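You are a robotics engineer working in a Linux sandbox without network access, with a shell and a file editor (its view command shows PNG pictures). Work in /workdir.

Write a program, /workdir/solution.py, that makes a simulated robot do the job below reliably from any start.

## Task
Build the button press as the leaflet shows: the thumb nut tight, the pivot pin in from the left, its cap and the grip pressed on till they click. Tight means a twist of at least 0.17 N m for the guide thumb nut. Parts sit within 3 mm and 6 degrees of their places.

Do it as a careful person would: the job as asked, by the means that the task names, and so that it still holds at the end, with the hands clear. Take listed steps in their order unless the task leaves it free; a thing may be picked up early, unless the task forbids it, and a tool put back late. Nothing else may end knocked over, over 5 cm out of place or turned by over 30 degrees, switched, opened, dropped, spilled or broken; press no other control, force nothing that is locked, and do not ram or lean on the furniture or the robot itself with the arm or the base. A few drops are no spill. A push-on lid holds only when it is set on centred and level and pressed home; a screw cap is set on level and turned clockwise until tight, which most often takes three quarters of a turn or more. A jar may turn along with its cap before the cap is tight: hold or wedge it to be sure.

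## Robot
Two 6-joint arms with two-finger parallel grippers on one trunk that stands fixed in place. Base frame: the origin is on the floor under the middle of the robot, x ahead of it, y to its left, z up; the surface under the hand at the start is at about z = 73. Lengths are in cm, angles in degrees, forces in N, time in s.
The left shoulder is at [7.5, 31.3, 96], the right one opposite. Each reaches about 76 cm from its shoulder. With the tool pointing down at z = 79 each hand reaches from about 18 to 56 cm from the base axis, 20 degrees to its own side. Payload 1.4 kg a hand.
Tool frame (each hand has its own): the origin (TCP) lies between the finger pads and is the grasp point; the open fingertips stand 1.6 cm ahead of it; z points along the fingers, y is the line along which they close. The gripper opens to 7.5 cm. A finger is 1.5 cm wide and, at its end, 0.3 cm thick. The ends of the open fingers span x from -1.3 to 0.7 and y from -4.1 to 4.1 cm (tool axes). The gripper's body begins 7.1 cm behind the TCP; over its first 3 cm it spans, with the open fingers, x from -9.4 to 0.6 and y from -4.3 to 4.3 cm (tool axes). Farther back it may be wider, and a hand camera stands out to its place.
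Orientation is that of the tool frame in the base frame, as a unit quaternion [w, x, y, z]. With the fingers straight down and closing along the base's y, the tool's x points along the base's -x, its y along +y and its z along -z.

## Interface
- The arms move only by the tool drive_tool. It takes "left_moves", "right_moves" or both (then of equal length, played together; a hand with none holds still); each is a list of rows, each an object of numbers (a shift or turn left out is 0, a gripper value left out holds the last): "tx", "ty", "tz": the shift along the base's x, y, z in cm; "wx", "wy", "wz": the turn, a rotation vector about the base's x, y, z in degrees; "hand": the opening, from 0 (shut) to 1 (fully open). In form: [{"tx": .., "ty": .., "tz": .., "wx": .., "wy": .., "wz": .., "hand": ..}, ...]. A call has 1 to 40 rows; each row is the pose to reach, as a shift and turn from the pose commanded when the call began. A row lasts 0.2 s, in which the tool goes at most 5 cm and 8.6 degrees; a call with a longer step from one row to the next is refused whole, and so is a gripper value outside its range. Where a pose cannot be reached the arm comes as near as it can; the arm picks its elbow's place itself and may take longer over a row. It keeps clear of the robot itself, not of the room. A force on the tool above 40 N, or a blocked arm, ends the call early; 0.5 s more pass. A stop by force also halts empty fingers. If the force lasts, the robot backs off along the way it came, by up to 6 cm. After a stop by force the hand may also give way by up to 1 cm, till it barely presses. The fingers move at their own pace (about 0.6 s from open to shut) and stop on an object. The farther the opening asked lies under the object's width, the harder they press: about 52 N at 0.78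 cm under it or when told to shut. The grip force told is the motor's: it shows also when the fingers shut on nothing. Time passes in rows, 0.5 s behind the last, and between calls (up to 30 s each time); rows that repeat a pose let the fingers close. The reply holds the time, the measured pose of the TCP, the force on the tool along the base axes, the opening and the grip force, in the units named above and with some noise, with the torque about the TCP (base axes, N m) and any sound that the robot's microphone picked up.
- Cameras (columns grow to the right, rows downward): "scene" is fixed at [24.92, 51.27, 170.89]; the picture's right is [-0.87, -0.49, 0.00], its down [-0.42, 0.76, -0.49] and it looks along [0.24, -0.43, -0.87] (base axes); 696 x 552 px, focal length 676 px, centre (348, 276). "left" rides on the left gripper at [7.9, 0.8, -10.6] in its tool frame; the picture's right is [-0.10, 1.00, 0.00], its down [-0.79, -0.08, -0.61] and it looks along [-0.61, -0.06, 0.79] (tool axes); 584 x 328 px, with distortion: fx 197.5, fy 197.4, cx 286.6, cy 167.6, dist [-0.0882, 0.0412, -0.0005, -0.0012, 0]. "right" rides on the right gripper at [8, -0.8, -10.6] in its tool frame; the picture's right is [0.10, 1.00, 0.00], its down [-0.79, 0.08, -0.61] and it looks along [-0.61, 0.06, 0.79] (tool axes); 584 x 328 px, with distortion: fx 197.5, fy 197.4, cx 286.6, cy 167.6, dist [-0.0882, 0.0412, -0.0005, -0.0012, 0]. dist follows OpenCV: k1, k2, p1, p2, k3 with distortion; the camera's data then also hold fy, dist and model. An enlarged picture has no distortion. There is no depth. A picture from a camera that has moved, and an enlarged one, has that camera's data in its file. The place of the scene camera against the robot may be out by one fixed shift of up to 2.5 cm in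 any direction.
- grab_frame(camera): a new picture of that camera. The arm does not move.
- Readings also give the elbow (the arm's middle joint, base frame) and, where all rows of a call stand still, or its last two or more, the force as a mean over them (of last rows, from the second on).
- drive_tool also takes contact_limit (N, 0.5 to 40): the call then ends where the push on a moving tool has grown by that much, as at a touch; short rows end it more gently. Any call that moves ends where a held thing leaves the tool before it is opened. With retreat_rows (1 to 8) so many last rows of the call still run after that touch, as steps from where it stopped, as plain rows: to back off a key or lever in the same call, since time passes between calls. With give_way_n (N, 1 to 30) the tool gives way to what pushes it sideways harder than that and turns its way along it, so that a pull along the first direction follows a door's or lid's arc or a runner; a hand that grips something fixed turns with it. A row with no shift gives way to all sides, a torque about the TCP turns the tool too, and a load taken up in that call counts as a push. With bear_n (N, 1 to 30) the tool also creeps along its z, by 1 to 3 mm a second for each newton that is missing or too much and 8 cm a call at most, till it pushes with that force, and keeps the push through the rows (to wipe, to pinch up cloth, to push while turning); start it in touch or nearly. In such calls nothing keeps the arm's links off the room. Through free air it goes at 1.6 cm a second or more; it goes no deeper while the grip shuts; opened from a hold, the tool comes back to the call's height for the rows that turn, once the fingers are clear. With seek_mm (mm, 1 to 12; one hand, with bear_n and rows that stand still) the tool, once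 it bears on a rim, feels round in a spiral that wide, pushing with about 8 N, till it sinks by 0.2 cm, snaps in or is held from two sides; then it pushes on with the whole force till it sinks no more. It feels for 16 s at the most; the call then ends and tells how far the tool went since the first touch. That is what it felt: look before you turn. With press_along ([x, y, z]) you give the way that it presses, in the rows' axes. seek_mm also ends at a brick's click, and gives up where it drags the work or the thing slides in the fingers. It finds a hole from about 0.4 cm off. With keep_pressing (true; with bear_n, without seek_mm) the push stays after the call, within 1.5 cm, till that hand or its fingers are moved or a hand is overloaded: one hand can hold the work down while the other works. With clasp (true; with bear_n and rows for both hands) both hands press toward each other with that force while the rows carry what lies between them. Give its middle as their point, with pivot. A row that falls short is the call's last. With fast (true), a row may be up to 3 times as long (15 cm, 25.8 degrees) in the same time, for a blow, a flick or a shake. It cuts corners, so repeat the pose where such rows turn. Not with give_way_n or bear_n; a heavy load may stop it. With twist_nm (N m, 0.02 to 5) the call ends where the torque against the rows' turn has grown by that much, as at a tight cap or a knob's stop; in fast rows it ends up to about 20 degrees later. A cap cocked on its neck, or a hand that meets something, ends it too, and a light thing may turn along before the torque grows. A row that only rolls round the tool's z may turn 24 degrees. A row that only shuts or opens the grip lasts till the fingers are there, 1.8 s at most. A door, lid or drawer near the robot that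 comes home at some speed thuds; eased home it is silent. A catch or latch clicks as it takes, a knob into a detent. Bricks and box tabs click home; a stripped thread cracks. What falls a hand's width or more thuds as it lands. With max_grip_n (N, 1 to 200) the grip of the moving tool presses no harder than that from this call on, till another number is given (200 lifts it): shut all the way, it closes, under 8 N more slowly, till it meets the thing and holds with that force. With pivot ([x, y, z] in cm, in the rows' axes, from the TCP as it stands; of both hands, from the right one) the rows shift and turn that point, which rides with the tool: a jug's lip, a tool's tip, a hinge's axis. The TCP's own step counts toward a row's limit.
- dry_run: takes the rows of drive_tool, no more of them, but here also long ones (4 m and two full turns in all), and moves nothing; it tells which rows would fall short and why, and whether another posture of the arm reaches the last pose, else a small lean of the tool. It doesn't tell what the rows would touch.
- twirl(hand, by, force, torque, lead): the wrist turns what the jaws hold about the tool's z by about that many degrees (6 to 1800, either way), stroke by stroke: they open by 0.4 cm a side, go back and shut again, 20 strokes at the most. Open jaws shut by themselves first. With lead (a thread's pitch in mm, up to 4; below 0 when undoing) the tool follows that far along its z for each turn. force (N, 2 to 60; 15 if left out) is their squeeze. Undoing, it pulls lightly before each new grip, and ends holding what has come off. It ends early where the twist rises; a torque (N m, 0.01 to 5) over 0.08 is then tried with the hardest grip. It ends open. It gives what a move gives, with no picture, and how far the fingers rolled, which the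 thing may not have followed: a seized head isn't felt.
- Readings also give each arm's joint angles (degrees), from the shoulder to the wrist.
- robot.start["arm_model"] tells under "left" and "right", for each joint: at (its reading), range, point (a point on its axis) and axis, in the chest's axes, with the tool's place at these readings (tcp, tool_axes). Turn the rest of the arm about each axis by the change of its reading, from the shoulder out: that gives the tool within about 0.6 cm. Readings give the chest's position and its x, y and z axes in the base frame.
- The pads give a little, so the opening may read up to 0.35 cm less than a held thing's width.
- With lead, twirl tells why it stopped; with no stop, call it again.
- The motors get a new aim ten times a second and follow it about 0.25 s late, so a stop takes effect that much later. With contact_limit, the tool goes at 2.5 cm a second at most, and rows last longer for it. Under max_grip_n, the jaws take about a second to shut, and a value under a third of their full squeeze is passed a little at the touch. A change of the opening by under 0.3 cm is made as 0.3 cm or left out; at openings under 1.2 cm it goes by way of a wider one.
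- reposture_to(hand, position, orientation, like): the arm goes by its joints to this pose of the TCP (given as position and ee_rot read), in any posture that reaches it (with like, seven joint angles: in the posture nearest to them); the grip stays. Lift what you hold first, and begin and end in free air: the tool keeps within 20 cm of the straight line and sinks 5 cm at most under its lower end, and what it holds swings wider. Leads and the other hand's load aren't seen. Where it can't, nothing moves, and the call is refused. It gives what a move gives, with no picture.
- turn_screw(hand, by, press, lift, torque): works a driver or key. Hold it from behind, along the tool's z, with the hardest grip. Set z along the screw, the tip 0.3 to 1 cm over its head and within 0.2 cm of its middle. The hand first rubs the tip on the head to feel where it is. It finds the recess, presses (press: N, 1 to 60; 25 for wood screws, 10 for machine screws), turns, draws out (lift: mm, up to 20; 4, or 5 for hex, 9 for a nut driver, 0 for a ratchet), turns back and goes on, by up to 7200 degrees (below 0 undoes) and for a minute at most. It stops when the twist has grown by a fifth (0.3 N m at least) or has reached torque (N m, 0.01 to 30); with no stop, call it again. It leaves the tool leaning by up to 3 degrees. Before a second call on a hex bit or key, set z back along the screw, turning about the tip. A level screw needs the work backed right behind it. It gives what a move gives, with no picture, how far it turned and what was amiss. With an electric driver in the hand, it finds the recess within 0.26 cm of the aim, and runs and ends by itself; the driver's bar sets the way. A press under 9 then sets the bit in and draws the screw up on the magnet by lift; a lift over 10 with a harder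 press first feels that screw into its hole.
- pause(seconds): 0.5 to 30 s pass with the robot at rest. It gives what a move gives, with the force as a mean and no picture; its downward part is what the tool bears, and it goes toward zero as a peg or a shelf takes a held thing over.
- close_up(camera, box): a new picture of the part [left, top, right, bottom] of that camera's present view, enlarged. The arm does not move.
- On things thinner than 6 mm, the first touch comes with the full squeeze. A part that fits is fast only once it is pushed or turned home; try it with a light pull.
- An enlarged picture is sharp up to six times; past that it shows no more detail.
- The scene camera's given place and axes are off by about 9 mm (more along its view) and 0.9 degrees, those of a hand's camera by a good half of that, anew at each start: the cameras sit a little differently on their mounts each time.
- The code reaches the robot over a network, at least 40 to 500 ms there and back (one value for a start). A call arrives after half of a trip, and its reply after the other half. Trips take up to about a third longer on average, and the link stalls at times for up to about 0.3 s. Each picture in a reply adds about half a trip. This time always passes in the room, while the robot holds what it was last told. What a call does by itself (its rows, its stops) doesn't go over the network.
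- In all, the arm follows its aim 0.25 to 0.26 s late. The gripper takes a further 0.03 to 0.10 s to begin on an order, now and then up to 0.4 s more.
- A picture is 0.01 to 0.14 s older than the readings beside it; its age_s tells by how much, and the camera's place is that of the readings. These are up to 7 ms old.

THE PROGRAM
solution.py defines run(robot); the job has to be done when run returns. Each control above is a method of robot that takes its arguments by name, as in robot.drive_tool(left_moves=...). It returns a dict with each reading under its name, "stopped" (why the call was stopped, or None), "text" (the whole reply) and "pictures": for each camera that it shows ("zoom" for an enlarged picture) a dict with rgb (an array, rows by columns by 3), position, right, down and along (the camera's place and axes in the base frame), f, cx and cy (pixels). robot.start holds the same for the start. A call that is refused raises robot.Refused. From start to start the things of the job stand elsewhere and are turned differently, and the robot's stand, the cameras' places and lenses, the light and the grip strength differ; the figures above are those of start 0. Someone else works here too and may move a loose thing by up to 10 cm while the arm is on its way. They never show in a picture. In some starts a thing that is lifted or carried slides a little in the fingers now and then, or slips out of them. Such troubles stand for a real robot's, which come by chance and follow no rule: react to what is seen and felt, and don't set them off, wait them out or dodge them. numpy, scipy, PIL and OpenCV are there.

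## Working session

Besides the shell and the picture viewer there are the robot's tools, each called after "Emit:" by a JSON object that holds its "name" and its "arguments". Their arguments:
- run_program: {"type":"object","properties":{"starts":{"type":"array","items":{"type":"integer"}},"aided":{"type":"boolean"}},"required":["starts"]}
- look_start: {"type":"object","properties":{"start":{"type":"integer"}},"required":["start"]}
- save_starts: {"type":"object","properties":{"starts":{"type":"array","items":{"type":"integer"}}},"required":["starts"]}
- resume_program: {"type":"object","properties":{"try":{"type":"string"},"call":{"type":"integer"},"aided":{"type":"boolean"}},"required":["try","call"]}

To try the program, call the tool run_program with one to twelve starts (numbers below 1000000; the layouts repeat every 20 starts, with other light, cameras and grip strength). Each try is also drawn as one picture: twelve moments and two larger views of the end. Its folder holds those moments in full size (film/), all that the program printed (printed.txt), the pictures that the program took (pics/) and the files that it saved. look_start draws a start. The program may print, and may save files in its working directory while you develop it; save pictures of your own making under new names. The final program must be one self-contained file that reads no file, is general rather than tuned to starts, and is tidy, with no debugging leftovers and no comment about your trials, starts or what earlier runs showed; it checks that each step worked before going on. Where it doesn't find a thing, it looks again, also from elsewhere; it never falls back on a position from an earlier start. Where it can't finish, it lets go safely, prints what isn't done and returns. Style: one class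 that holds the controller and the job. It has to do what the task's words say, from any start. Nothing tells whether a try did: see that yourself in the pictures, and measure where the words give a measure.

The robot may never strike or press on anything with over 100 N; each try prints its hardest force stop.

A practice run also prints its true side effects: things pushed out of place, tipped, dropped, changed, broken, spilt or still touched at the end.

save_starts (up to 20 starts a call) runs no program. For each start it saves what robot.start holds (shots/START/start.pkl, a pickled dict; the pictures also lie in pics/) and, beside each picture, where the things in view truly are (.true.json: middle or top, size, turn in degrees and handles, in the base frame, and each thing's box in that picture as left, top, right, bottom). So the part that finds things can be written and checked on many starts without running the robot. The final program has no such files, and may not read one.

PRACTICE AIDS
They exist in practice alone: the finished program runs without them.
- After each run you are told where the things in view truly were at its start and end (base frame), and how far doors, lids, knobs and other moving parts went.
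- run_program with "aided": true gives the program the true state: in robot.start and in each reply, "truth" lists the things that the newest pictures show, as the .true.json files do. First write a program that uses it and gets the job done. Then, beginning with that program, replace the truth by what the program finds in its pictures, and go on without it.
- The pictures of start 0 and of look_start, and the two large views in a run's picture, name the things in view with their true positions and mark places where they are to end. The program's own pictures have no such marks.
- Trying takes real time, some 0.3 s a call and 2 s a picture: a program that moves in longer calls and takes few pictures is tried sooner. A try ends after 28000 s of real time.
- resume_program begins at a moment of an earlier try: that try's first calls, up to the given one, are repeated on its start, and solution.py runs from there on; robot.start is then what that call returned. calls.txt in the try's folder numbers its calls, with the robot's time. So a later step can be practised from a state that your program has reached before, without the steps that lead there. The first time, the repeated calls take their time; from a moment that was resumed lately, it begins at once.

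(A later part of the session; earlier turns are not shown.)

View /tmp/a.png

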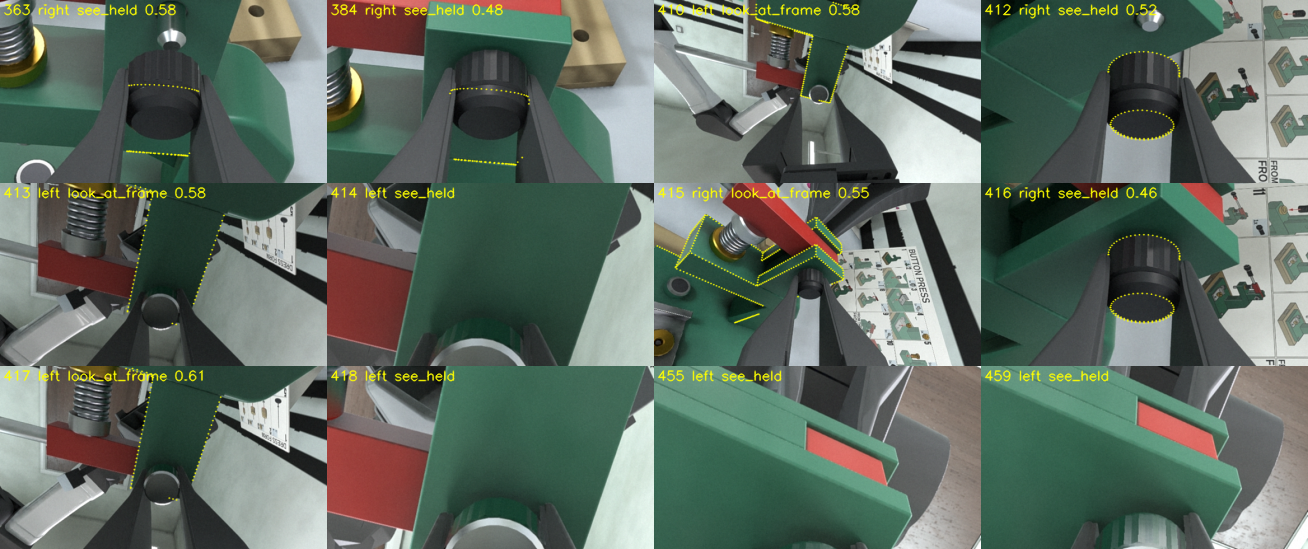

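```bash
cd /workdir; grep -v "^   v\|twist\|drag\|frame ok\|settle\|loose " runs/048_start124/log.txt | sed 's/ lag .*//; s/real=[0-9]* cpu=[0-9]*//' | cut -c1-190 | awk '/^\[#14[0-9][0-9]/{f=1} f{print}' | head -30; for r in 87 103 128 134; do grep -B3 -A1 "stopped on its way" runs/048_start$r/log.txt | grep -v "^   v\|recover" | sed 's/ lag .*//; s/real=[0-9]* cpu=[0-9]*//' | cut -c1-250 | head -8; done
```

```text
[#1402 t=2122 ] take right cap True gap 1.9 [-7. 51. 86. 50.  3. 10.]
[#1442 t=2164 ] enter ['right'] None
   #1443 lower [-0.16  0.15  0.63] -> [ 0.03 -0.09 -0.01  0.16 -0.4  -0.07]
[#1443 t=2166 ] lower ['right'] True
   press True l at [-3.72  5.65 22.71] q [-25.  45. 104. -70. -65.  -9.] maxlead [3.2 0.2 0.8 0.3 1.2 0.1] r at [ 3.16  5.   23.54] q [  18.    7.  115.   19.   -5. -102.] maxlead [ 4.   0.7
   press True l at [-3.8   5.72 22.7 ] q [-25.  45. 104. -70. -65.  -9.] maxlead [6.6 0.2 1.1 1.4 2.  0.3] r at [ 3.12  5.   23.55] q [  18.    7.  115.   19.   -6. -101.] maxlead [ 6.7  1.5
   press True l at [-3.75  5.73 22.74] q [-25.  45. 104. -70. -65.  -9.] maxlead [8.6 0.3 2.2 0.7 2.1 0.6] r at [ 3.13  4.97 23.58] q [  18.    7.  115.   19.   -5. -102.] maxlead [ 8.5  1.4
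[#1446 t=2176 ] press ['right', 'left'] None
[#1468 t=2191 ] enter ['right'] None
   #1469 lower [-0.11  0.08  0.66] -> [-0.41 -0.14  0.5  -0.32 -0.2  -0.49]
   #1470 rock [-0.41 -0.14  0.5 ] -> [-0.05 -0.07  0.39 -0.11 -0.23 -0.24]
   #1471 lower [-0.05 -0.07  0.39] -> [ 0.02 -0.07  0.41 -0.64 -0.29  0.13]
   #1472 rock [ 0.02 -0.07  0.41] -> [-0.27 -0.45  0.2   0.12 -0.44 -0.21]
[#1472 t=2201 ] lower ['right'] True
   press True l at [-3.65  5.67 22.72] q [-25.  45. 104. -70. -65.  -9.] maxlead [3.1 0.3 0.9 0.5 0.7 0.1] r at [ 3.18  5.11 23.33] q [  18.    7.  116.   18.   -6. -102.] maxlead [ 3.8  0.7
   press True l at [-3.85  5.89 22.72] q [-25.  45. 104. -70. -65.  -9.] maxlead [4.5 0.2 1.2 0.9 0.3 0.3] r at [ 3.08  5.04 23.37] q [  18.    7.  116.   17.   -6. -102.] maxlead [ 6.2  1.4
   press True l at [-3.73  5.73 22.74] q [-25.  45. 104. -70. -65.  -9.] maxlead [8.5 0.2 1.7 1.5 1.  0.2] r at [ 3.2   5.14 23.27] q [  18.    7.  115.   18.   -5. -102.] maxlead [ 8.3  0.1
[#1475 t=2211 ] press ['right', 'left'] None
[#1499 t=2230 ] enter ['right'] None
   #1500 lower [-0.07  0.05  0.57] -> [-0.11  0.09  0.4  -0.5   0.06 -0.3 ]
   #1501 rock [-0.11  0.09  0.4 ] -> [-0.12  0.03  0.28 -0.19  0.1  -0.35]
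   #1502 lower [-0.12  0.03  0.28] -> [-0.08  0.01  0.32 -0.15 -0.31  0.06]
   #1503 rock [-0.08  0.01  0.32] -> [-0.22  0.01  0.26 -0.24  0.13 -0.44]
   #1504 lower [-0.22  0.01  0.26] -> [-0.13  0.04  0.33 -0.06 -0.31  0.14]
[#1504 t=2242 ] lower ['right'] True
   press True l at [-3.63  5.7  22.71] q [-25.  45. 104. -70. -65.  -9.] maxlead [3.1 0.1 0.7 0.6 0.9 0.2] r at [ 3.16  4.78 23.63] q [  30.   13.  105.   35.  -36. -115.] maxlead [ 4.1  0.6
   press True l at [-3.64  5.71 22.69] q [-25.  45. 104. -70. -65.  -9.] maxlead [5.5 0.4 1.4 1.2 1.  0.1] r at [ 2.99  4.68 23.62] q [  30.   13.  104.   36.  -36. -116.] maxlead [ 6.7  0.8
   ! #1507 drive_tool None ['left hand out of reach, approached as far as the arm can: row 6 (row 6: the arm would meet the other arm; short by 0.7 cm and 1.0 degrees)']
   press False l at [-3.35  5.3  22.78] q [-26.  45. 104. -71. -65.  -9.] maxlead [7.  0.2 2.  1.7 1.3 0.8] r at [ 2.04  4.43 23.59] q [  31.   13.  105.   35.  -35. -116.] maxlead [ 7.9  1.
[#1509 t=2250 ] press ['right', 'left'] None
   ! #929 drive_tool None ['left hand out of reach, approached as far as the arm can: row 3 (row 3: the arm would meet the other arm; short by 1.2 cm and 1.0 degrees)', 'the left forearm leant on something, up to 9 N']
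   ! #930 reposture_to None ['the left forearm leant on something, up to 9 N']
[#930 t=1618 ] CHECKPOINT fail_travel_930 call 930
[#930 t=1618 ] centre_lever TROUBLE the left hand was stopped on its way
[#930 t=1618 ] TROUBLE grip the left hand was stopped on its way
   ! #899 drive_tool None ['left hand out of reach, approached as far as the arm can: row 1 (row 1: the arm would meet the other arm; short by 0.5 cm and 1.0 degrees)']
   ! #901 drive_tool None ['left hand out of reach, approached as far as the arm can: row 1 (row 1: the arm would meet the other arm; short by 0.5 cm and 1.0 degrees)']
[#902 t=1414 ] CHECKPOINT fail_travel_902 call 902
[#902 t=1414 ] centre_lever TROUBLE the left hand was stopped on its way
[#902 t=1414 ] TROUBLE grip the left hand was stopped on its way
   ! #1035 drive_tool None ['left hand out of reach, approached as far as the arm can: row 3 (row 3: the arm would meet the other arm; short by 0.7 cm and 1.0 degrees)', 'the left forearm leant on something, up to 10 N']
   ! #1036 reposture_to None ['the left forearm leant on something, up to 10 N']
[#1036 t=1923 ] CHECKPOINT fail_travel_1036 call 1036
[#1036 t=1923 ] centre_lever TROUBLE the left hand was stopped on its way
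[#1036 t=1923 ] TROUBLE grip the left hand was stopped on its way
   ! #2164 drive_tool None ['right hand out of reach, approached as far as the arm can: row 1 (row 1: the arm would meet the other arm; short by 1.2 cm and 2.0 degrees)']
   ! #2166 drive_tool None ['right hand out of reach, approached as far as the arm can: row 1 (row 1: the arm would meet the other arm; short by 1.2 cm and 2.0 degrees)']
[#2167 t=2676 ] CHECKPOINT fail_travel_2167 call 2167
[#2167 t=2676 ] centre_lever TROUBLE the right hand was stopped on its way
[#2167 t=2676 ] TROUBLE grip the right hand was stopped on its way
   ! #2168 drive_tool None ['left hand out of reach, approached as far as the arm can: row 1 (row 1: the arm would meet the other arm; short by 0.6 cm and 0.0 degrees)']
--
   ! #2204 drive_tool None ['right hand out of reach, approached as far as the arm can: row 4 (row 4: the arm would meet the other arm; short by 0.9 cm and 2.0 degrees)']
```

```bash
cd /workdir; for r in 126 133; do grep -v "twist\|drag\|frame ok\|settle\|loose" runs/048_start$r/log.txt | sed 's/ lag .*//; s/real=[0-9]* cpu=[0-9]*//' | cut -c1-130 | awk '/STEP guide/{f=1} f{print} /TROUBLE guide/{exit}' | grep -v "held True" | tail -32; done; for d in runs/04[678]_*; do awk '/STEP guide/{f=1} f{print} /DONE guide/{exit}' $d/log.txt | awk -v d=${d:5} '/ rock /{r++} /lean_in/{l++} /does not go in/{t++} END{printf "%s r%d l%d t%d | ",d,r,l,t}'; done
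```

```text
[#296 t=458 ] set_down ['right'] None
[#296 t=458 ] plan guide right 20 w 4.4 skew 0 cost 0.6 None
[#308 t=472 ] take right guide True gap 4.38 [-16.  65.  63.  70.   9. -27.]
   v187 left held False 0.53 [0. 0. 0.] [0. 0. 0.]
   #327 rock [ 0.17 -0.08  2.07] -> [ 0.11 -0.12  2.06 -0.59  0.05 -0.15]
   v195 left held False 0.67 [0. 0. 0.] [0. 0. 0.]
   v199 left held False 0.53 [0. 0. 0.] [0. 0. 0.]
   #353 rock [ 0.02 -0.14  2.17] -> [ 0.16 -0.12  2.15 -0.19  0.01 -0.38]
   v203 left held False 0.64 [0. 0. 0.] [0. 0. 0.]
   #363 lean_in [0.03 0.08 2.48] -> [ 0.03 -0.18  2.13 -0.21 -0.08  0.47]
   #364 rock [ 0.03 -0.18  2.13] -> [ 0.03 -0.18  2.14 -0.44  0.25 -0.28]
   v207 left held False 0.74 [0. 0. 0.] [0. 0. 0.]
   #376 rock [-0.13 -0.06  2.11] -> [ 0.06 -0.04  2.1  -0.28  0.34  0.03]
   v211 left held False 0.74 [0. 0. 0.] [0. 0. 0.]
   #386 lean_in [-0.19 -0.06  2.46] -> [ 0.24  0.01  2.12 -0.55 -0.27 -0.71]
   #387 rock [0.24 0.01 2.12] -> [ 0.32  0.04  2.07 -0.   -0.01 -0.28]
   v215 left held False 0.75 [0. 0. 0.] [0. 0. 0.]
   #398 rock [ 0.09 -0.11  2.08] -> [ 0.15 -0.04  2.07  0.06 -0.26 -0.09]
   v219 left held False 0.48 [0. 0. 0.] [0. 0. 0.]
   v223 left held False 0.52 [0. 0. 0.] [0. 0. 0.]
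   #417 lean_in [-0.29 -0.02  2.42] -> [ 0.08 -0.42  2.15 -0.79  0.61 -0.3 ]
   #418 rock [ 0.08 -0.42  2.15] -> [ 0.14 -0.36  2.09 -0.6  -0.52 -0.07]
   v227 left held False 0.52 [0. 0. 0.] [0. 0. 0.]
   v231 left held False 0.47 [0. 0. 0.] [0. 0. 0.]
   #437 rock [ 0.2  -0.14  2.06] -> [ 0.22 -0.17  2.03 -0.61 -0.12 -0.14]
   #438 rock [ 0.22 -0.17  2.03] -> [ 0.14 -0.16  2.04 -0.61 -0.53 -0.38]
   v235 left held False 0.53 [0. 0. 0.] [0. 0. 0.]
   #448 lean_in [ 0.03 -0.12  2.48] -> [ 0.08 -0.24  2.03 -0.56 -0.03 -0.07]
   #449 rock [ 0.08 -0.24  2.03] -> [ 0.15 -0.23  2.04 -0.46  0.01 -0.39]
   #450 rock [ 0.15 -0.23  2.04] -> [ 0.15 -0.24  2.03 -0.77  0.01 -0.12]
[#452 t=636 ] enter TROUBLE the guide does not go in
[#452 t=636 ] TROUBLE guide the guide does not go in
[#371 t=453 ] STEP guide
[#371 t=453 ] plan guide right 25 w 4.4 skew 0 cost 1.0 None
[#382 t=474 ] take right guide True gap 4.37 [ 59.  69.  54.  59. -25.  85.]
   v210 left frame FAILED 0.48 [0. 0. 0. 0. 0. 0.]
   #402 rock [-0.03 -0.16  2.14] -> [-0.08 -0.13  2.11 -0.64  0.3  -0.33]
   #413 rock [-0.12 -0.13  2.21] -> [ 0.09 -0.08  2.21 -0.23 -0.11 -0.49]
   #428 lean_in [ 0.   -0.15  2.35] -> [ 0.12  0.16  2.17  0.31  0.04 -0.08]
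   #429 rock [0.12 0.16 2.17] -> [ 0.12  0.13  2.16  0.2  -0.11 -0.23]
   #449 rock [ 0.17 -0.05  2.14] -> [ 0.1  -0.04  2.12  0.12  0.1   0.01]
   #466 lean_in [-0.01  0.02  2.37] -> [0.05 0.24 2.21 0.81 0.18 0.28]
   #467 rock [0.05 0.24 2.21] -> [ 0.1   0.16  2.12  0.36 -0.34 -0.12]
   #478 rock [-0.11 -0.11  2.15] -> [-0.02 -0.07  2.07 -0.22  0.3   0.1 ]
   #496 lean_in [0.04 0.02 2.38] -> [-0.15 -0.15  2.35 -0.16  1.06  0.07]
   #516 rock [-0.2  -0.09  2.24] -> [-0.01 -0.01  2.24 -0.26 -0.08 -0.49]
   #534 lean_in [-0.1   0.06  2.49] -> [-0.02 -0.02  2.15  0.09  0.47 -0.1 ]
   #535 rock [-0.02 -0.02  2.15] -> [ 0.02 -0.04  2.15 -0.23  0.09 -0.12]
[#537 t=625 ] enter TROUBLE the guide does not go in
[#537 t=625 ] TROUBLE guide the guide does not go in
046_start81 r3 l0 t0 | 046_start82 r2 l1 t0 | 046_start84 r2 l0 t0 | 046_start86 r0 l0 t0 | 046_start87 r0 l0 t0 | 046_start88 r2 l0 t0 | 046_start89 r2 l1 t0 | 046_start93 r1 l0 t0 | 046_start94 r1 l0 t0 | 046_start99 r1 l0 t0 | 047_start100 r1 l0 t0 | 047_start102 r1 l0 t0 | 047_start103 r3 l0 t0 | 047_start105 r1 l0 t0 | 047_start110 r7 l2 t0 | 047_start111 r1 l0 t0 | 047_start112 r1 l0 t0 | 047_start115 r0 l0 t0 | 047_start116 r3 l0 t0 | 047_start117 r1 l0 t0 | 047_start87 r0 l0 t0 | 047_start89 r1 l0 t0 | 048_start103 r2 l0 t0 | 048_start110 r12 l6 t3 | 048_start112 r2 l0 t0 | 048_start121 r0 l0 t0 | 048_start124 r4 l0 t0 | 048_start126 r11 l4 t3 | 048_start128 r2 l1 t0 | 048_start133 r14 l7 t3 | 048_start134 r17 l7 t3 | 048_start138 r3 l0 t0 | 048_start139 r1 l0 t0 | 048_start87 r1 l0 t0 | 
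```

```bash
cd /workdir; cp -r src /tmp/src_048; wc -l src/*; cat src/h_job.py
```

```text
   252 src/a_space.py
   326 src/b_vision.py
   318 src/c_things.py
   639 src/d_core.py
   295 src/e_find.py
   530 src/f_parts.py
   148 src/g_haul.py
   368 src/h_job.py
  2876 total

    # ------------------------------------------------------------ the steps of the leaflet

    def leave(self, hand, seat):
        """Makes sure that the held part is at its seat, and leaves it there."""
        self.sight(hand, seat, self.off_seat(hand, seat)[2])
        if np.hypot(*self.off_seat(hand, seat)[:2]) > .5:
            raise Trouble(f'the {self.held[hand][0]} is beside its place')
        self.release(hand)

    def release(self, hand):
        name = self.held[hand][0]
        self.let_go(hand)
        self.seated[name] = inverse(self.frame()) @ self.work() @ PARTS[name].seat
        self.slide(hand, self.tool(hand) @ shift(0, 0, -2.5), .6)

    def insert(self, name):
        """Puts a part into its hole or over its stud."""
        hand, seat = self.fetch(name)
        self.approach(hand, seat, PARTS[name].depth)
        self.enter(hand, seat, PARTS[name].depth)
        if not self.lower(hand, seat, RELEASE.get(name, 0.), 4, twist=4 * (name == 'guide')):
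            raise Trouble(f'the {name} sticks')
        self.leave(hand, seat)

    def put_spring(self, name):
        hand, seat = self.fetch(name)
        self.approach(hand, seat, 0)
        for _ in range(4):
            self.align(hand, seat, .35, .07)
            self.stroke(hand, seat, [(rows, 0, 0, -.1, 0, 0, 0, 0, 0, -.7) for rows in (3, 2)])
            if np.hypot(*self.off_seat(hand, seat)[:2]) < .2:
                break
            self.slide(hand, self.over_seat(hand, seat, .5), .4, free=False)
        self.lower(hand, seat, 0, 1, 1.5)
        self.leave(hand, seat)

    def put_ram(self, name):
        """The ram passes through the spring, wherever that stands, and takes it along to the bush's bore."""
        hand, seat = self.fetch(name)
        self.focus_on('spring')
        self.approach(hand, seat, PARTS[name].depth)
        self.align(hand, seat, 10.2, .15)
        self.align(hand, seat, 9.5, .07)
        self.stroke(hand, seat, [(4, 0, 0, 7.8, 0, 0, 0, 0, 0, 0)])
        if not self.sight(hand, seat, 7.8) or np.hypot(*self.off_seat(hand, seat)[:2]) > .45:
            raise Trouble('the ram is not in the spring')
        self.focus_on(None)
        self.align(hand, seat, 7.2, .07)
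        self.stroke(hand, seat, [(5, 0, 0, 5.5, 0, 0, 0, 0, 0, -1.5)])
        if not self.lower(hand, seat, .3, 4, 2):
            raise Trouble('the ram sticks')
        self.seated['spring'] = PARTS['spring'].seat
        self.leave(hand, seat)

    def put_lever(self, name):
        """The lever dips into the fork with one edge first, and is laid down with its hole in line with the fork's."""
        hand, seat = self.fetch(name)
        self.approach(hand, seat, PARTS[name].depth)

        def dip(side, keys):
            return self.stroke(hand, seat, [(rows, side * x, 0, z, 0, side * lean, 0, side * push, 0, -press)
                                            for rows, x, z, lean, push, press in keys])

        for side in (1, -1) * 3:
            self.align(hand, seat, 2.9, .08)
            level = 2.15 - max(dip(side, [(3, -.25, 2.9, 12, 0, 0), (4, -.25, 2.15, 12, 0, 1), (1, -.25, 2.15, 12, 0, 1)])[2] - 2.25, 0)
            off = dip(side, [(2, -.25, level, 12, 0, 1.5), (4, 0, level - .1, 12, 1.2, 1.5), (5, 0, level - .4, 0, .6, 1), (2, 0, level - .5, 0, 0, 1)])
            if off[2] < 2.1 and abs(off[0]) < .4 and self.lower(hand, seat, .6, 2, 1.):
                self.align(hand, seat, .25, .06)
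                self.stroke(hand, seat, [(rows, 0, 0, -.1, 0, 0, 0, 0, 0, 0) for rows in (3, 2)])
                return self.leave(hand, seat)
            self.slide(hand, self.over_seat(hand, seat, 3.2), .4, free=False)
        raise Trouble('the lever does not go into the fork')

    def put_cap(self, name):
        """The left hand keeps the pin's head against the fork while the right one puts the cap on its end."""
        hand, seat = self.fetch(name)
        self.approach(hand, seat, PARTS[name].depth)
        self.align(hand, seat, 1.7, .1)
        across = self.frame()[:3, 0]
        self.brace('left', 'pin', across, 32)
        for _ in range(3):
            self.push('left', shift(.3 * across) @ self.tool('left'), PINCH, np.outer([2, 3.5, 3.5], across))
            backed = self.tool('left')
            self.enter(hand, seat, PARTS[name].depth)
            self.lower(hand, seat, .1)
            self.press(hand, -across, 'left', across, lambda force: force - 2, (12, 20, 27))
            self.sight(hand, seat, 0)
            if self.snapped() or (backed - self.tool('left'))[:3, 3] @ across + self.off_seat(hand, seat)[2] < .5:
                self.leave(hand, seat)
                return self.unhand('left')
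            self.slide(hand, self.over_seat(hand, seat, 2), .4, free=False)
        raise Trouble('the cap does not go on the pin')

    def put_grip(self, name):
        """The rod gives way to the lightest touch, so the grip can't feel its way: it is aimed anew till it slides on."""
        hand, seat = self.fetch(name)
        mouth = PARTS[name].depth
        self.focus_on('lever')
        self.approach(hand, seat, mouth)
        for attempt in range(12):
            self.align(hand, seat, mouth + .35, .05)
            aim = self.random.normal(size=2) * .07 * (attempt > 1)
            height = self.stroke(hand, seat, [(rows, *aim, mouth - 1, 0, 0, 0, 0, 0, 0) for rows in (6, 2)])[2]
            if height < mouth - .45 and self.sight(hand, seat, height) and np.hypot(*self.off_seat(hand, seat)[:2]) < .5:
                self.lower(hand, seat, 0, 2)
            if self.off_seat(hand, seat)[2] < 1.5:
                return self.leave(hand, seat)
            self.draw_back(hand, seat, mouth + .6)
            if attempt % 3 == 2:
                self.watch_seat(hand, seat, mouth, True)
        raise Trouble('the grip does not go on the rod')

    def unhand(self, hand):
        self.follow(hand, self.joints(hand)[None], free=False)
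        self.set_gap(hand, self.gap[hand] + 1.4)
        self.slide(hand, self.tool(hand) @ shift(0, 0, -2.5), .6)

    def snap_cap(self):
        """Squeezes the pin's head and the cap in one hand. They barely fit, so one finger first leans on the head."""
        grasps = pose(tool_axes(*np.meshgrid([90, -90], np.arange(-60, 76, 5.))), PIVOT + .2 * X).reshape(-1, 4, 4) @ shift(-PINCH)
        hand, grasp = self.best_of({hand: self.grasp_worth(hand, grasps, FULL_GAP, ['pin', 'cap', 'arm']) for hand in SIDE}, grasps)
        side = -np.sign(grasp[0, 1])
        finger = shift(0, side * FULL_GAP / 2, FINGERTIP[2])
        start = grasp @ nudge(finger, np.array([0, .3 * side, -2.4, 10 * side, 0, 0])) @ inverse(finger)
        self.go_over(hand, start, FULL_GAP, 1.5)
        self.slide(hand, self.frame() @ start, .5)
        self.see_frame(self.look(hand, apply(self.frame(), PIVOT), 7))
        self.settle(hand, self.frame() @ start, finger[:3, 3], within=.12)
        keys = [(4, .3, 1, 10, 0, 0), (3, -.2, 1, 10, 3, 0), (2, -.2, 1, 10, 3, 0), (5, -.2, .8, 0, 2.5, 0), (4, -.15, 0, 0, 1, 1.5)]
        self.trace(hand, self.frame() @ grasp @ finger, finger, [(rows, 0, side * out, -back, side * lean, 0, 0, 0, -side * push, ahead)
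                                                                 for rows, out, back, lean, push, ahead in keys])
        if between(self.frame() @ grasp, self.tool(hand))[2] > -.8:
            self.follow(hand, self.joints(hand)[None], free=False)
            self.set_gap(hand, 0, max_grip_n=200)
            self.note(self.robot.pause(seconds=.5))
            self.set_gap(hand, FULL_GAP)
        self.slide(hand, self.tool(hand) @ shift(0, 0, -3), .5, free=False)
        return self.snapped()

    def snap_grip(self):
        """One hand pushes the grip along the rod while the other holds the base down, lest the frame tip."""
        back = -self.place_of('grip')[:3, 2]
        knob = self.seated['grip'] @ KNOB_GRASPS
        ends = []
        for hand in SIDE:
            pushes = self.grasp_worth(hand, knob, KNOB.width + 1.2, ['grip', 'arm'], back, 48)
            holds = self.grasp_worth(OTHER[hand], BASE_HOLDS @ shift(0, 0, -.5), 0, ['arm'], -Z, 42)
            qs = self.reach(OTHER[hand], self.frame() @ BASE_HOLDS)[0]
            for i in np.argsort(-pushes)[:20]:
                boxes = self.arm_boxes(hand, self.reach(hand, self.frame() @ knob[i])[0])
                to_links = distance(arm_balls(OTHER[hand], qs), boxes).min(1) - LINK_RADIUS
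                worth = holds * np.clip(np.minimum(self.room(OTHER[hand], qs, 0, boxes)[1], to_links) / 3, 0, 1)
                ends.append((pushes[i] + worth.max(), hand, knob[i], BASE_HOLDS[worth.argmax()]))
        _, hand, grasp, hold = max(ends, key=lambda end: end[0])
        helper = OTHER[hand]
        self.park(hand)
        self.go_over(helper, hold, 0, 2)
        self.slide(helper, self.frame() @ hold @ shift(0, 0, -.2), .5)
        self.push(helper, self.frame() @ hold, FINGERTIP, np.outer([1, 3, 3], -Z))
        self.go_over(hand, grasp, KNOB.width + 1.4, 2.5, False)
        self.close_on(hand, grasp, KNOB.width)
        self.press(hand, back, helper, -Z, lambda force: np.minimum(1.3 * force - 7, 29), (22, 27, 31, 35, 39, 43))
        self.unhand(hand)
        self.slide(helper, shift(0, 0, 2.5) @ self.tool(helper), .6)
        return self.snapped()

    def centre_lever(self):
        """The lever has play in the fork; fingers that close on its ball from both sides set it straight."""
        grasps = PARTS['grip'].seat @ KNOB_GRASPS
        grasps, aside = grasps[np.abs(grasps[:, 0, 1]) > .99], 0.
        for attempt in range(5):
            self.see_seated('grip')
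            off = apply(self.seated['grip'], middle_of('grip'))[0]
            if abs(off) < .14 + .03 * attempt:
                return
            aside -= off * .8 * (attempt > 0)
            worths = {hand: self.grasp_worth(hand, grasps, KNOB.width + 2.2, ['grip', 'arm']) for hand in SIDE}
            hand, grasp = self.best_of(worths, shift(aside * X) @ grasps)
            self.go_over(hand, grasp, KNOB.width + 2.2, 2.5)
            self.close_on(hand, grasp, KNOB.width, 15)
            self.unhand(hand)
        raise Trouble('the lever does not stay straight')

    def nut_strokes(self):
        """The hand, and its grasps on the nut from the start of a stroke to its end."""
        T, plans = self.frame() @ PARTS['nut'].seat @ shift(0, 0, .25), []
        for hand in SIDE:
            cost = self.costs(hand, 'nut', T, GRASPS['nut'], True)
            for count in range(4, 12):
                worst = np.max([np.roll(cost, -k, 1) for k in range(count + 1)], 0) + np.abs(TILTS)[:, None] / 90 - count / 6
                tilt, spin = np.unravel_index(worst.argmin(), worst.shape)
                plans.append((worst.min(), hand, TILTS[tilt], spin * 10 - 180 + np.arange(2 * count, -1, -1) * 5.))
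        cost, hand, tilt, spins = min(plans, key=lambda plan: plan[0])
        if not np.isfinite(cost):
            raise Trouble('there is no room to turn the nut')
        return hand, inverse(self.frame()) @ T @ grasp_poses(PARTS['nut'], np.full(len(spins), tilt), spins)

    def tighten_nut(self):
        """Turns the nut down stroke by stroke till it twice stands a twist well over the one asked for."""
        hand, grasps = self.nut_strokes()
        wide = PARTS['nut'].width + .8
        self.go_over(hand, grasps[-1], wide + .4, 2.5)
        self.slide(hand, self.frame() @ grasps[-1], .6)
        stops = 0
        for stroke in range(int(3600 / (5 * len(grasps)))):
            qs = self.reach(hand, self.frame() @ grasps)[0]
            back = forward(hand, self.aims_for(hand, np.r_[self.joints(hand)[None], qs[::-2], qs[:1]])[0])
            self.drive({hand: back}, {hand: np.r_[[wide] * (len(back) - 1), 0]}, max_grip_n=50 if stops else 25)
            if abs(self.gap[hand] - PARTS['nut'].width) > .45:
                break
            done = self.follow(hand, qs[1:], free=False, twist_nm=FIRM_TWIST if stops else .15)
            early = np.linalg.norm(between(self.frame() @ grasps[-1], self.tool(hand))[3:]) > 2.5 * len(grasps) - 5
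            stops = 0 if done else stops + (early or not stops)
            if stops > 2:
                break
            if stroke % 8 == 7:
                self.see_frame(self.look(hand, apply(self.frame(), STUD), 9))
        self.unhand(hand)
        return stops > 2

    def see_seated(self, name):
        """Looks at a part that was left at its seat and tells whether it sits well; one that is gone is forgotten."""
        part, marks = PARTS[name], apply(self.place_of(name), core_of(name))
        point = apply(self.place_of(name), np.array(part.hold) * [0, 0, 1])
        marks = np.r_[[point], marks[distance(marks, boxes_at(self.frame(), FRAME_BOXES)) > .1]]
        self.focus_on(name)
        sightings = 0
        for _ in range(4):
            hand = self.view_from_near(point, marks, [*self.seated])
            if not self.look_at_frame(hand, point, 15 if name == 'grip' else 9, 1.):
                self.check_frame()
                point = apply(self.place_of(name), np.array(part.hold) * [0, 0, 1])
            elif self.see_focus(hand, point, 3.5 + .2 * size_of(name), 1.2):
                sightings += 1
                off = between(part.seat, self.seated[name])
                well = -.6 < off[2] < SEATED_BELOW.get(name, .3) and np.hypot(*off[:2]) < SEATED_WITHIN.get(name, .25)
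                if well or sightings > 1:
                    break
        self.focus_on(None)
        if not sightings:
            self.forget(name)
            raise Lost(f'the {name} is not at its place')
        return well

    def to_do(self):
        return [name for name in STEPS if name not in self.fast]

    def do_step(self):
        """Puts the next part on, checks it and makes it fast."""
        name = self.to_do()[0]
        passed = dict(ram='spring', pin='lever').get(name)
        if passed and name not in self.seated and name in self.tried and not self.see_seated(passed):
            self.fast.discard(passed)
            return
        self.tried.add(name)
        if name not in self.seated or not self.see_seated(name):
            self.heard = ''
            dict(spring=self.put_spring, ram=self.put_ram, lever=self.put_lever, cap=self.put_cap,
                 grip=self.put_grip).get(name, self.insert)(name)
            if not self.see_seated(name):
                raise Trouble(f'the {name} does not sit well')
        fasten = dict(nut=self.tighten_nut, cap=self.snap_cap, grip=self.snap_grip).get(name)
        if fasten and not (name != 'nut' and self.snapped()) and not fasten():
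            raise Trouble(f'the {name} is not fast')
        if name == 'grip':
            self.centre_lever()
            self.fast.discard('die')  # it only stands in its hole, so the snap may have jolted it
        self.fast.add(name)
        self.failed = {hand: [] for hand in SIDE}

    def recover(self, trouble):
        print('Trying again, as', trouble)
        for hand in SIDE:
            self.failed[hand].append(self.tool(hand))
        self.free_hands()

    def free_hands(self):
        self.focus_on(None)
        for hand in SIDE:
            if hand in self.held and self.withdraw(hand):
                self.set_down(hand)
            elif self.gripping(hand):
                self.unhand(hand)

    def draw_back(self, hand, seat, height):
        """Moves the held part along a seat's axis to that height."""
        way = (self.work() @ seat)[:3, 2] * (height - self.off_seat(hand, seat)[2])
        self.slide(hand, shift(way) @ self.tool(hand), .4, free=False)
        self.check_load(hand)

    def withdraw(self, hand):
        """Draws the held part out of its seat, if it is in it; one that will not come out is left there."""
        name = self.held[hand][0]
        part = PARTS[name]
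        for attempt in range(4):
            off = self.off_seat(hand, part.seat)
            if np.hypot(*off[:2]) > 2.8 or not -1.5 < off[2] < part.depth + .7 * (not attempt):
                return True
            if attempt == 2:
                self.rock(hand, inverse(self.work()) @ self.load(hand), -4)
            self.draw_back(hand, part.seat, part.depth + 1)
        self.release(hand)
        return False

    def take_bearings(self):
        """Finds the frame and learns the arms' errors from it, which is void if it is moved meanwhile."""
        self.state, self.spread, self.frame_anchor = 0 * FIRST_DOUBT, np.diag(FIRST_DOUBT ** 2), None
        self.find_frame()
        self.see_surroundings()
        before = inverse(self.camera('scene')) @ self.frame()
        for hand in sorted(SIDE, key=lambda hand: -SIDE[hand] * self.frame()[1, 3]):
            self.calibrate(hand)
            self.park_both()
        self.check_frame()
        if np.linalg.norm(between(self.camera('scene') @ before, self.frame())[[0, 1, 5]] * STANCE_CM) > 1.5:
            raise Trouble('the frame has been moved')

    def get_ready(self):
        """Finds the frame, what stands around and the parts."""
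        self.fixtures = [box_of((TABLE_FRONT, 120), (-40, 25), (TABLE, TABLE + 24))]
        self.park_both()
        self.persist(self.take_bearings, remedy=self.park_both)
        self.see_surroundings()
        self.persist(self.survey)
        self.see_surroundings()

    def persist(self, task, *arguments, remedy=None):
        """Does a task, and after trouble frees the hands, looks around and tries again."""
        trouble = None
        for _ in range(6):
            try:
                if trouble:
                    self.recover(trouble)
                    (remedy or self.survey)()
                return task(*arguments)
            except Trouble as new:
                trouble = new
        raise trouble

    def assemble(self):
        """Does the steps in their order; the frame is brought home first, and again if someone moves it."""
        stance = np.zeros(3)
        for _ in range(2 * len(STEPS)):
            if not self.to_do():
                break
            self.persist(self.survey)
            if np.linalg.norm(stance_gap(stance, stance_of(self.frame())) * STANCE_CM) > 5 and 'lever' not in self.seated:
                with suppress(Trouble):
                    self.bring_home()
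                stance = stance_of(self.frame())
            self.persist(self.do_step)

    def build(self):
        try:
            self.get_ready()
            self.assemble()
        except Trouble as trouble:
            print('Stopped, as', trouble)
            with suppress(Trouble):
                self.free_hands()
        print('Not done: ' + ', '.join(self.to_do()) if self.to_do() else 'The press is built.')
        self.park_both()


def run(robot):
    PressBuilder(robot).build()
```

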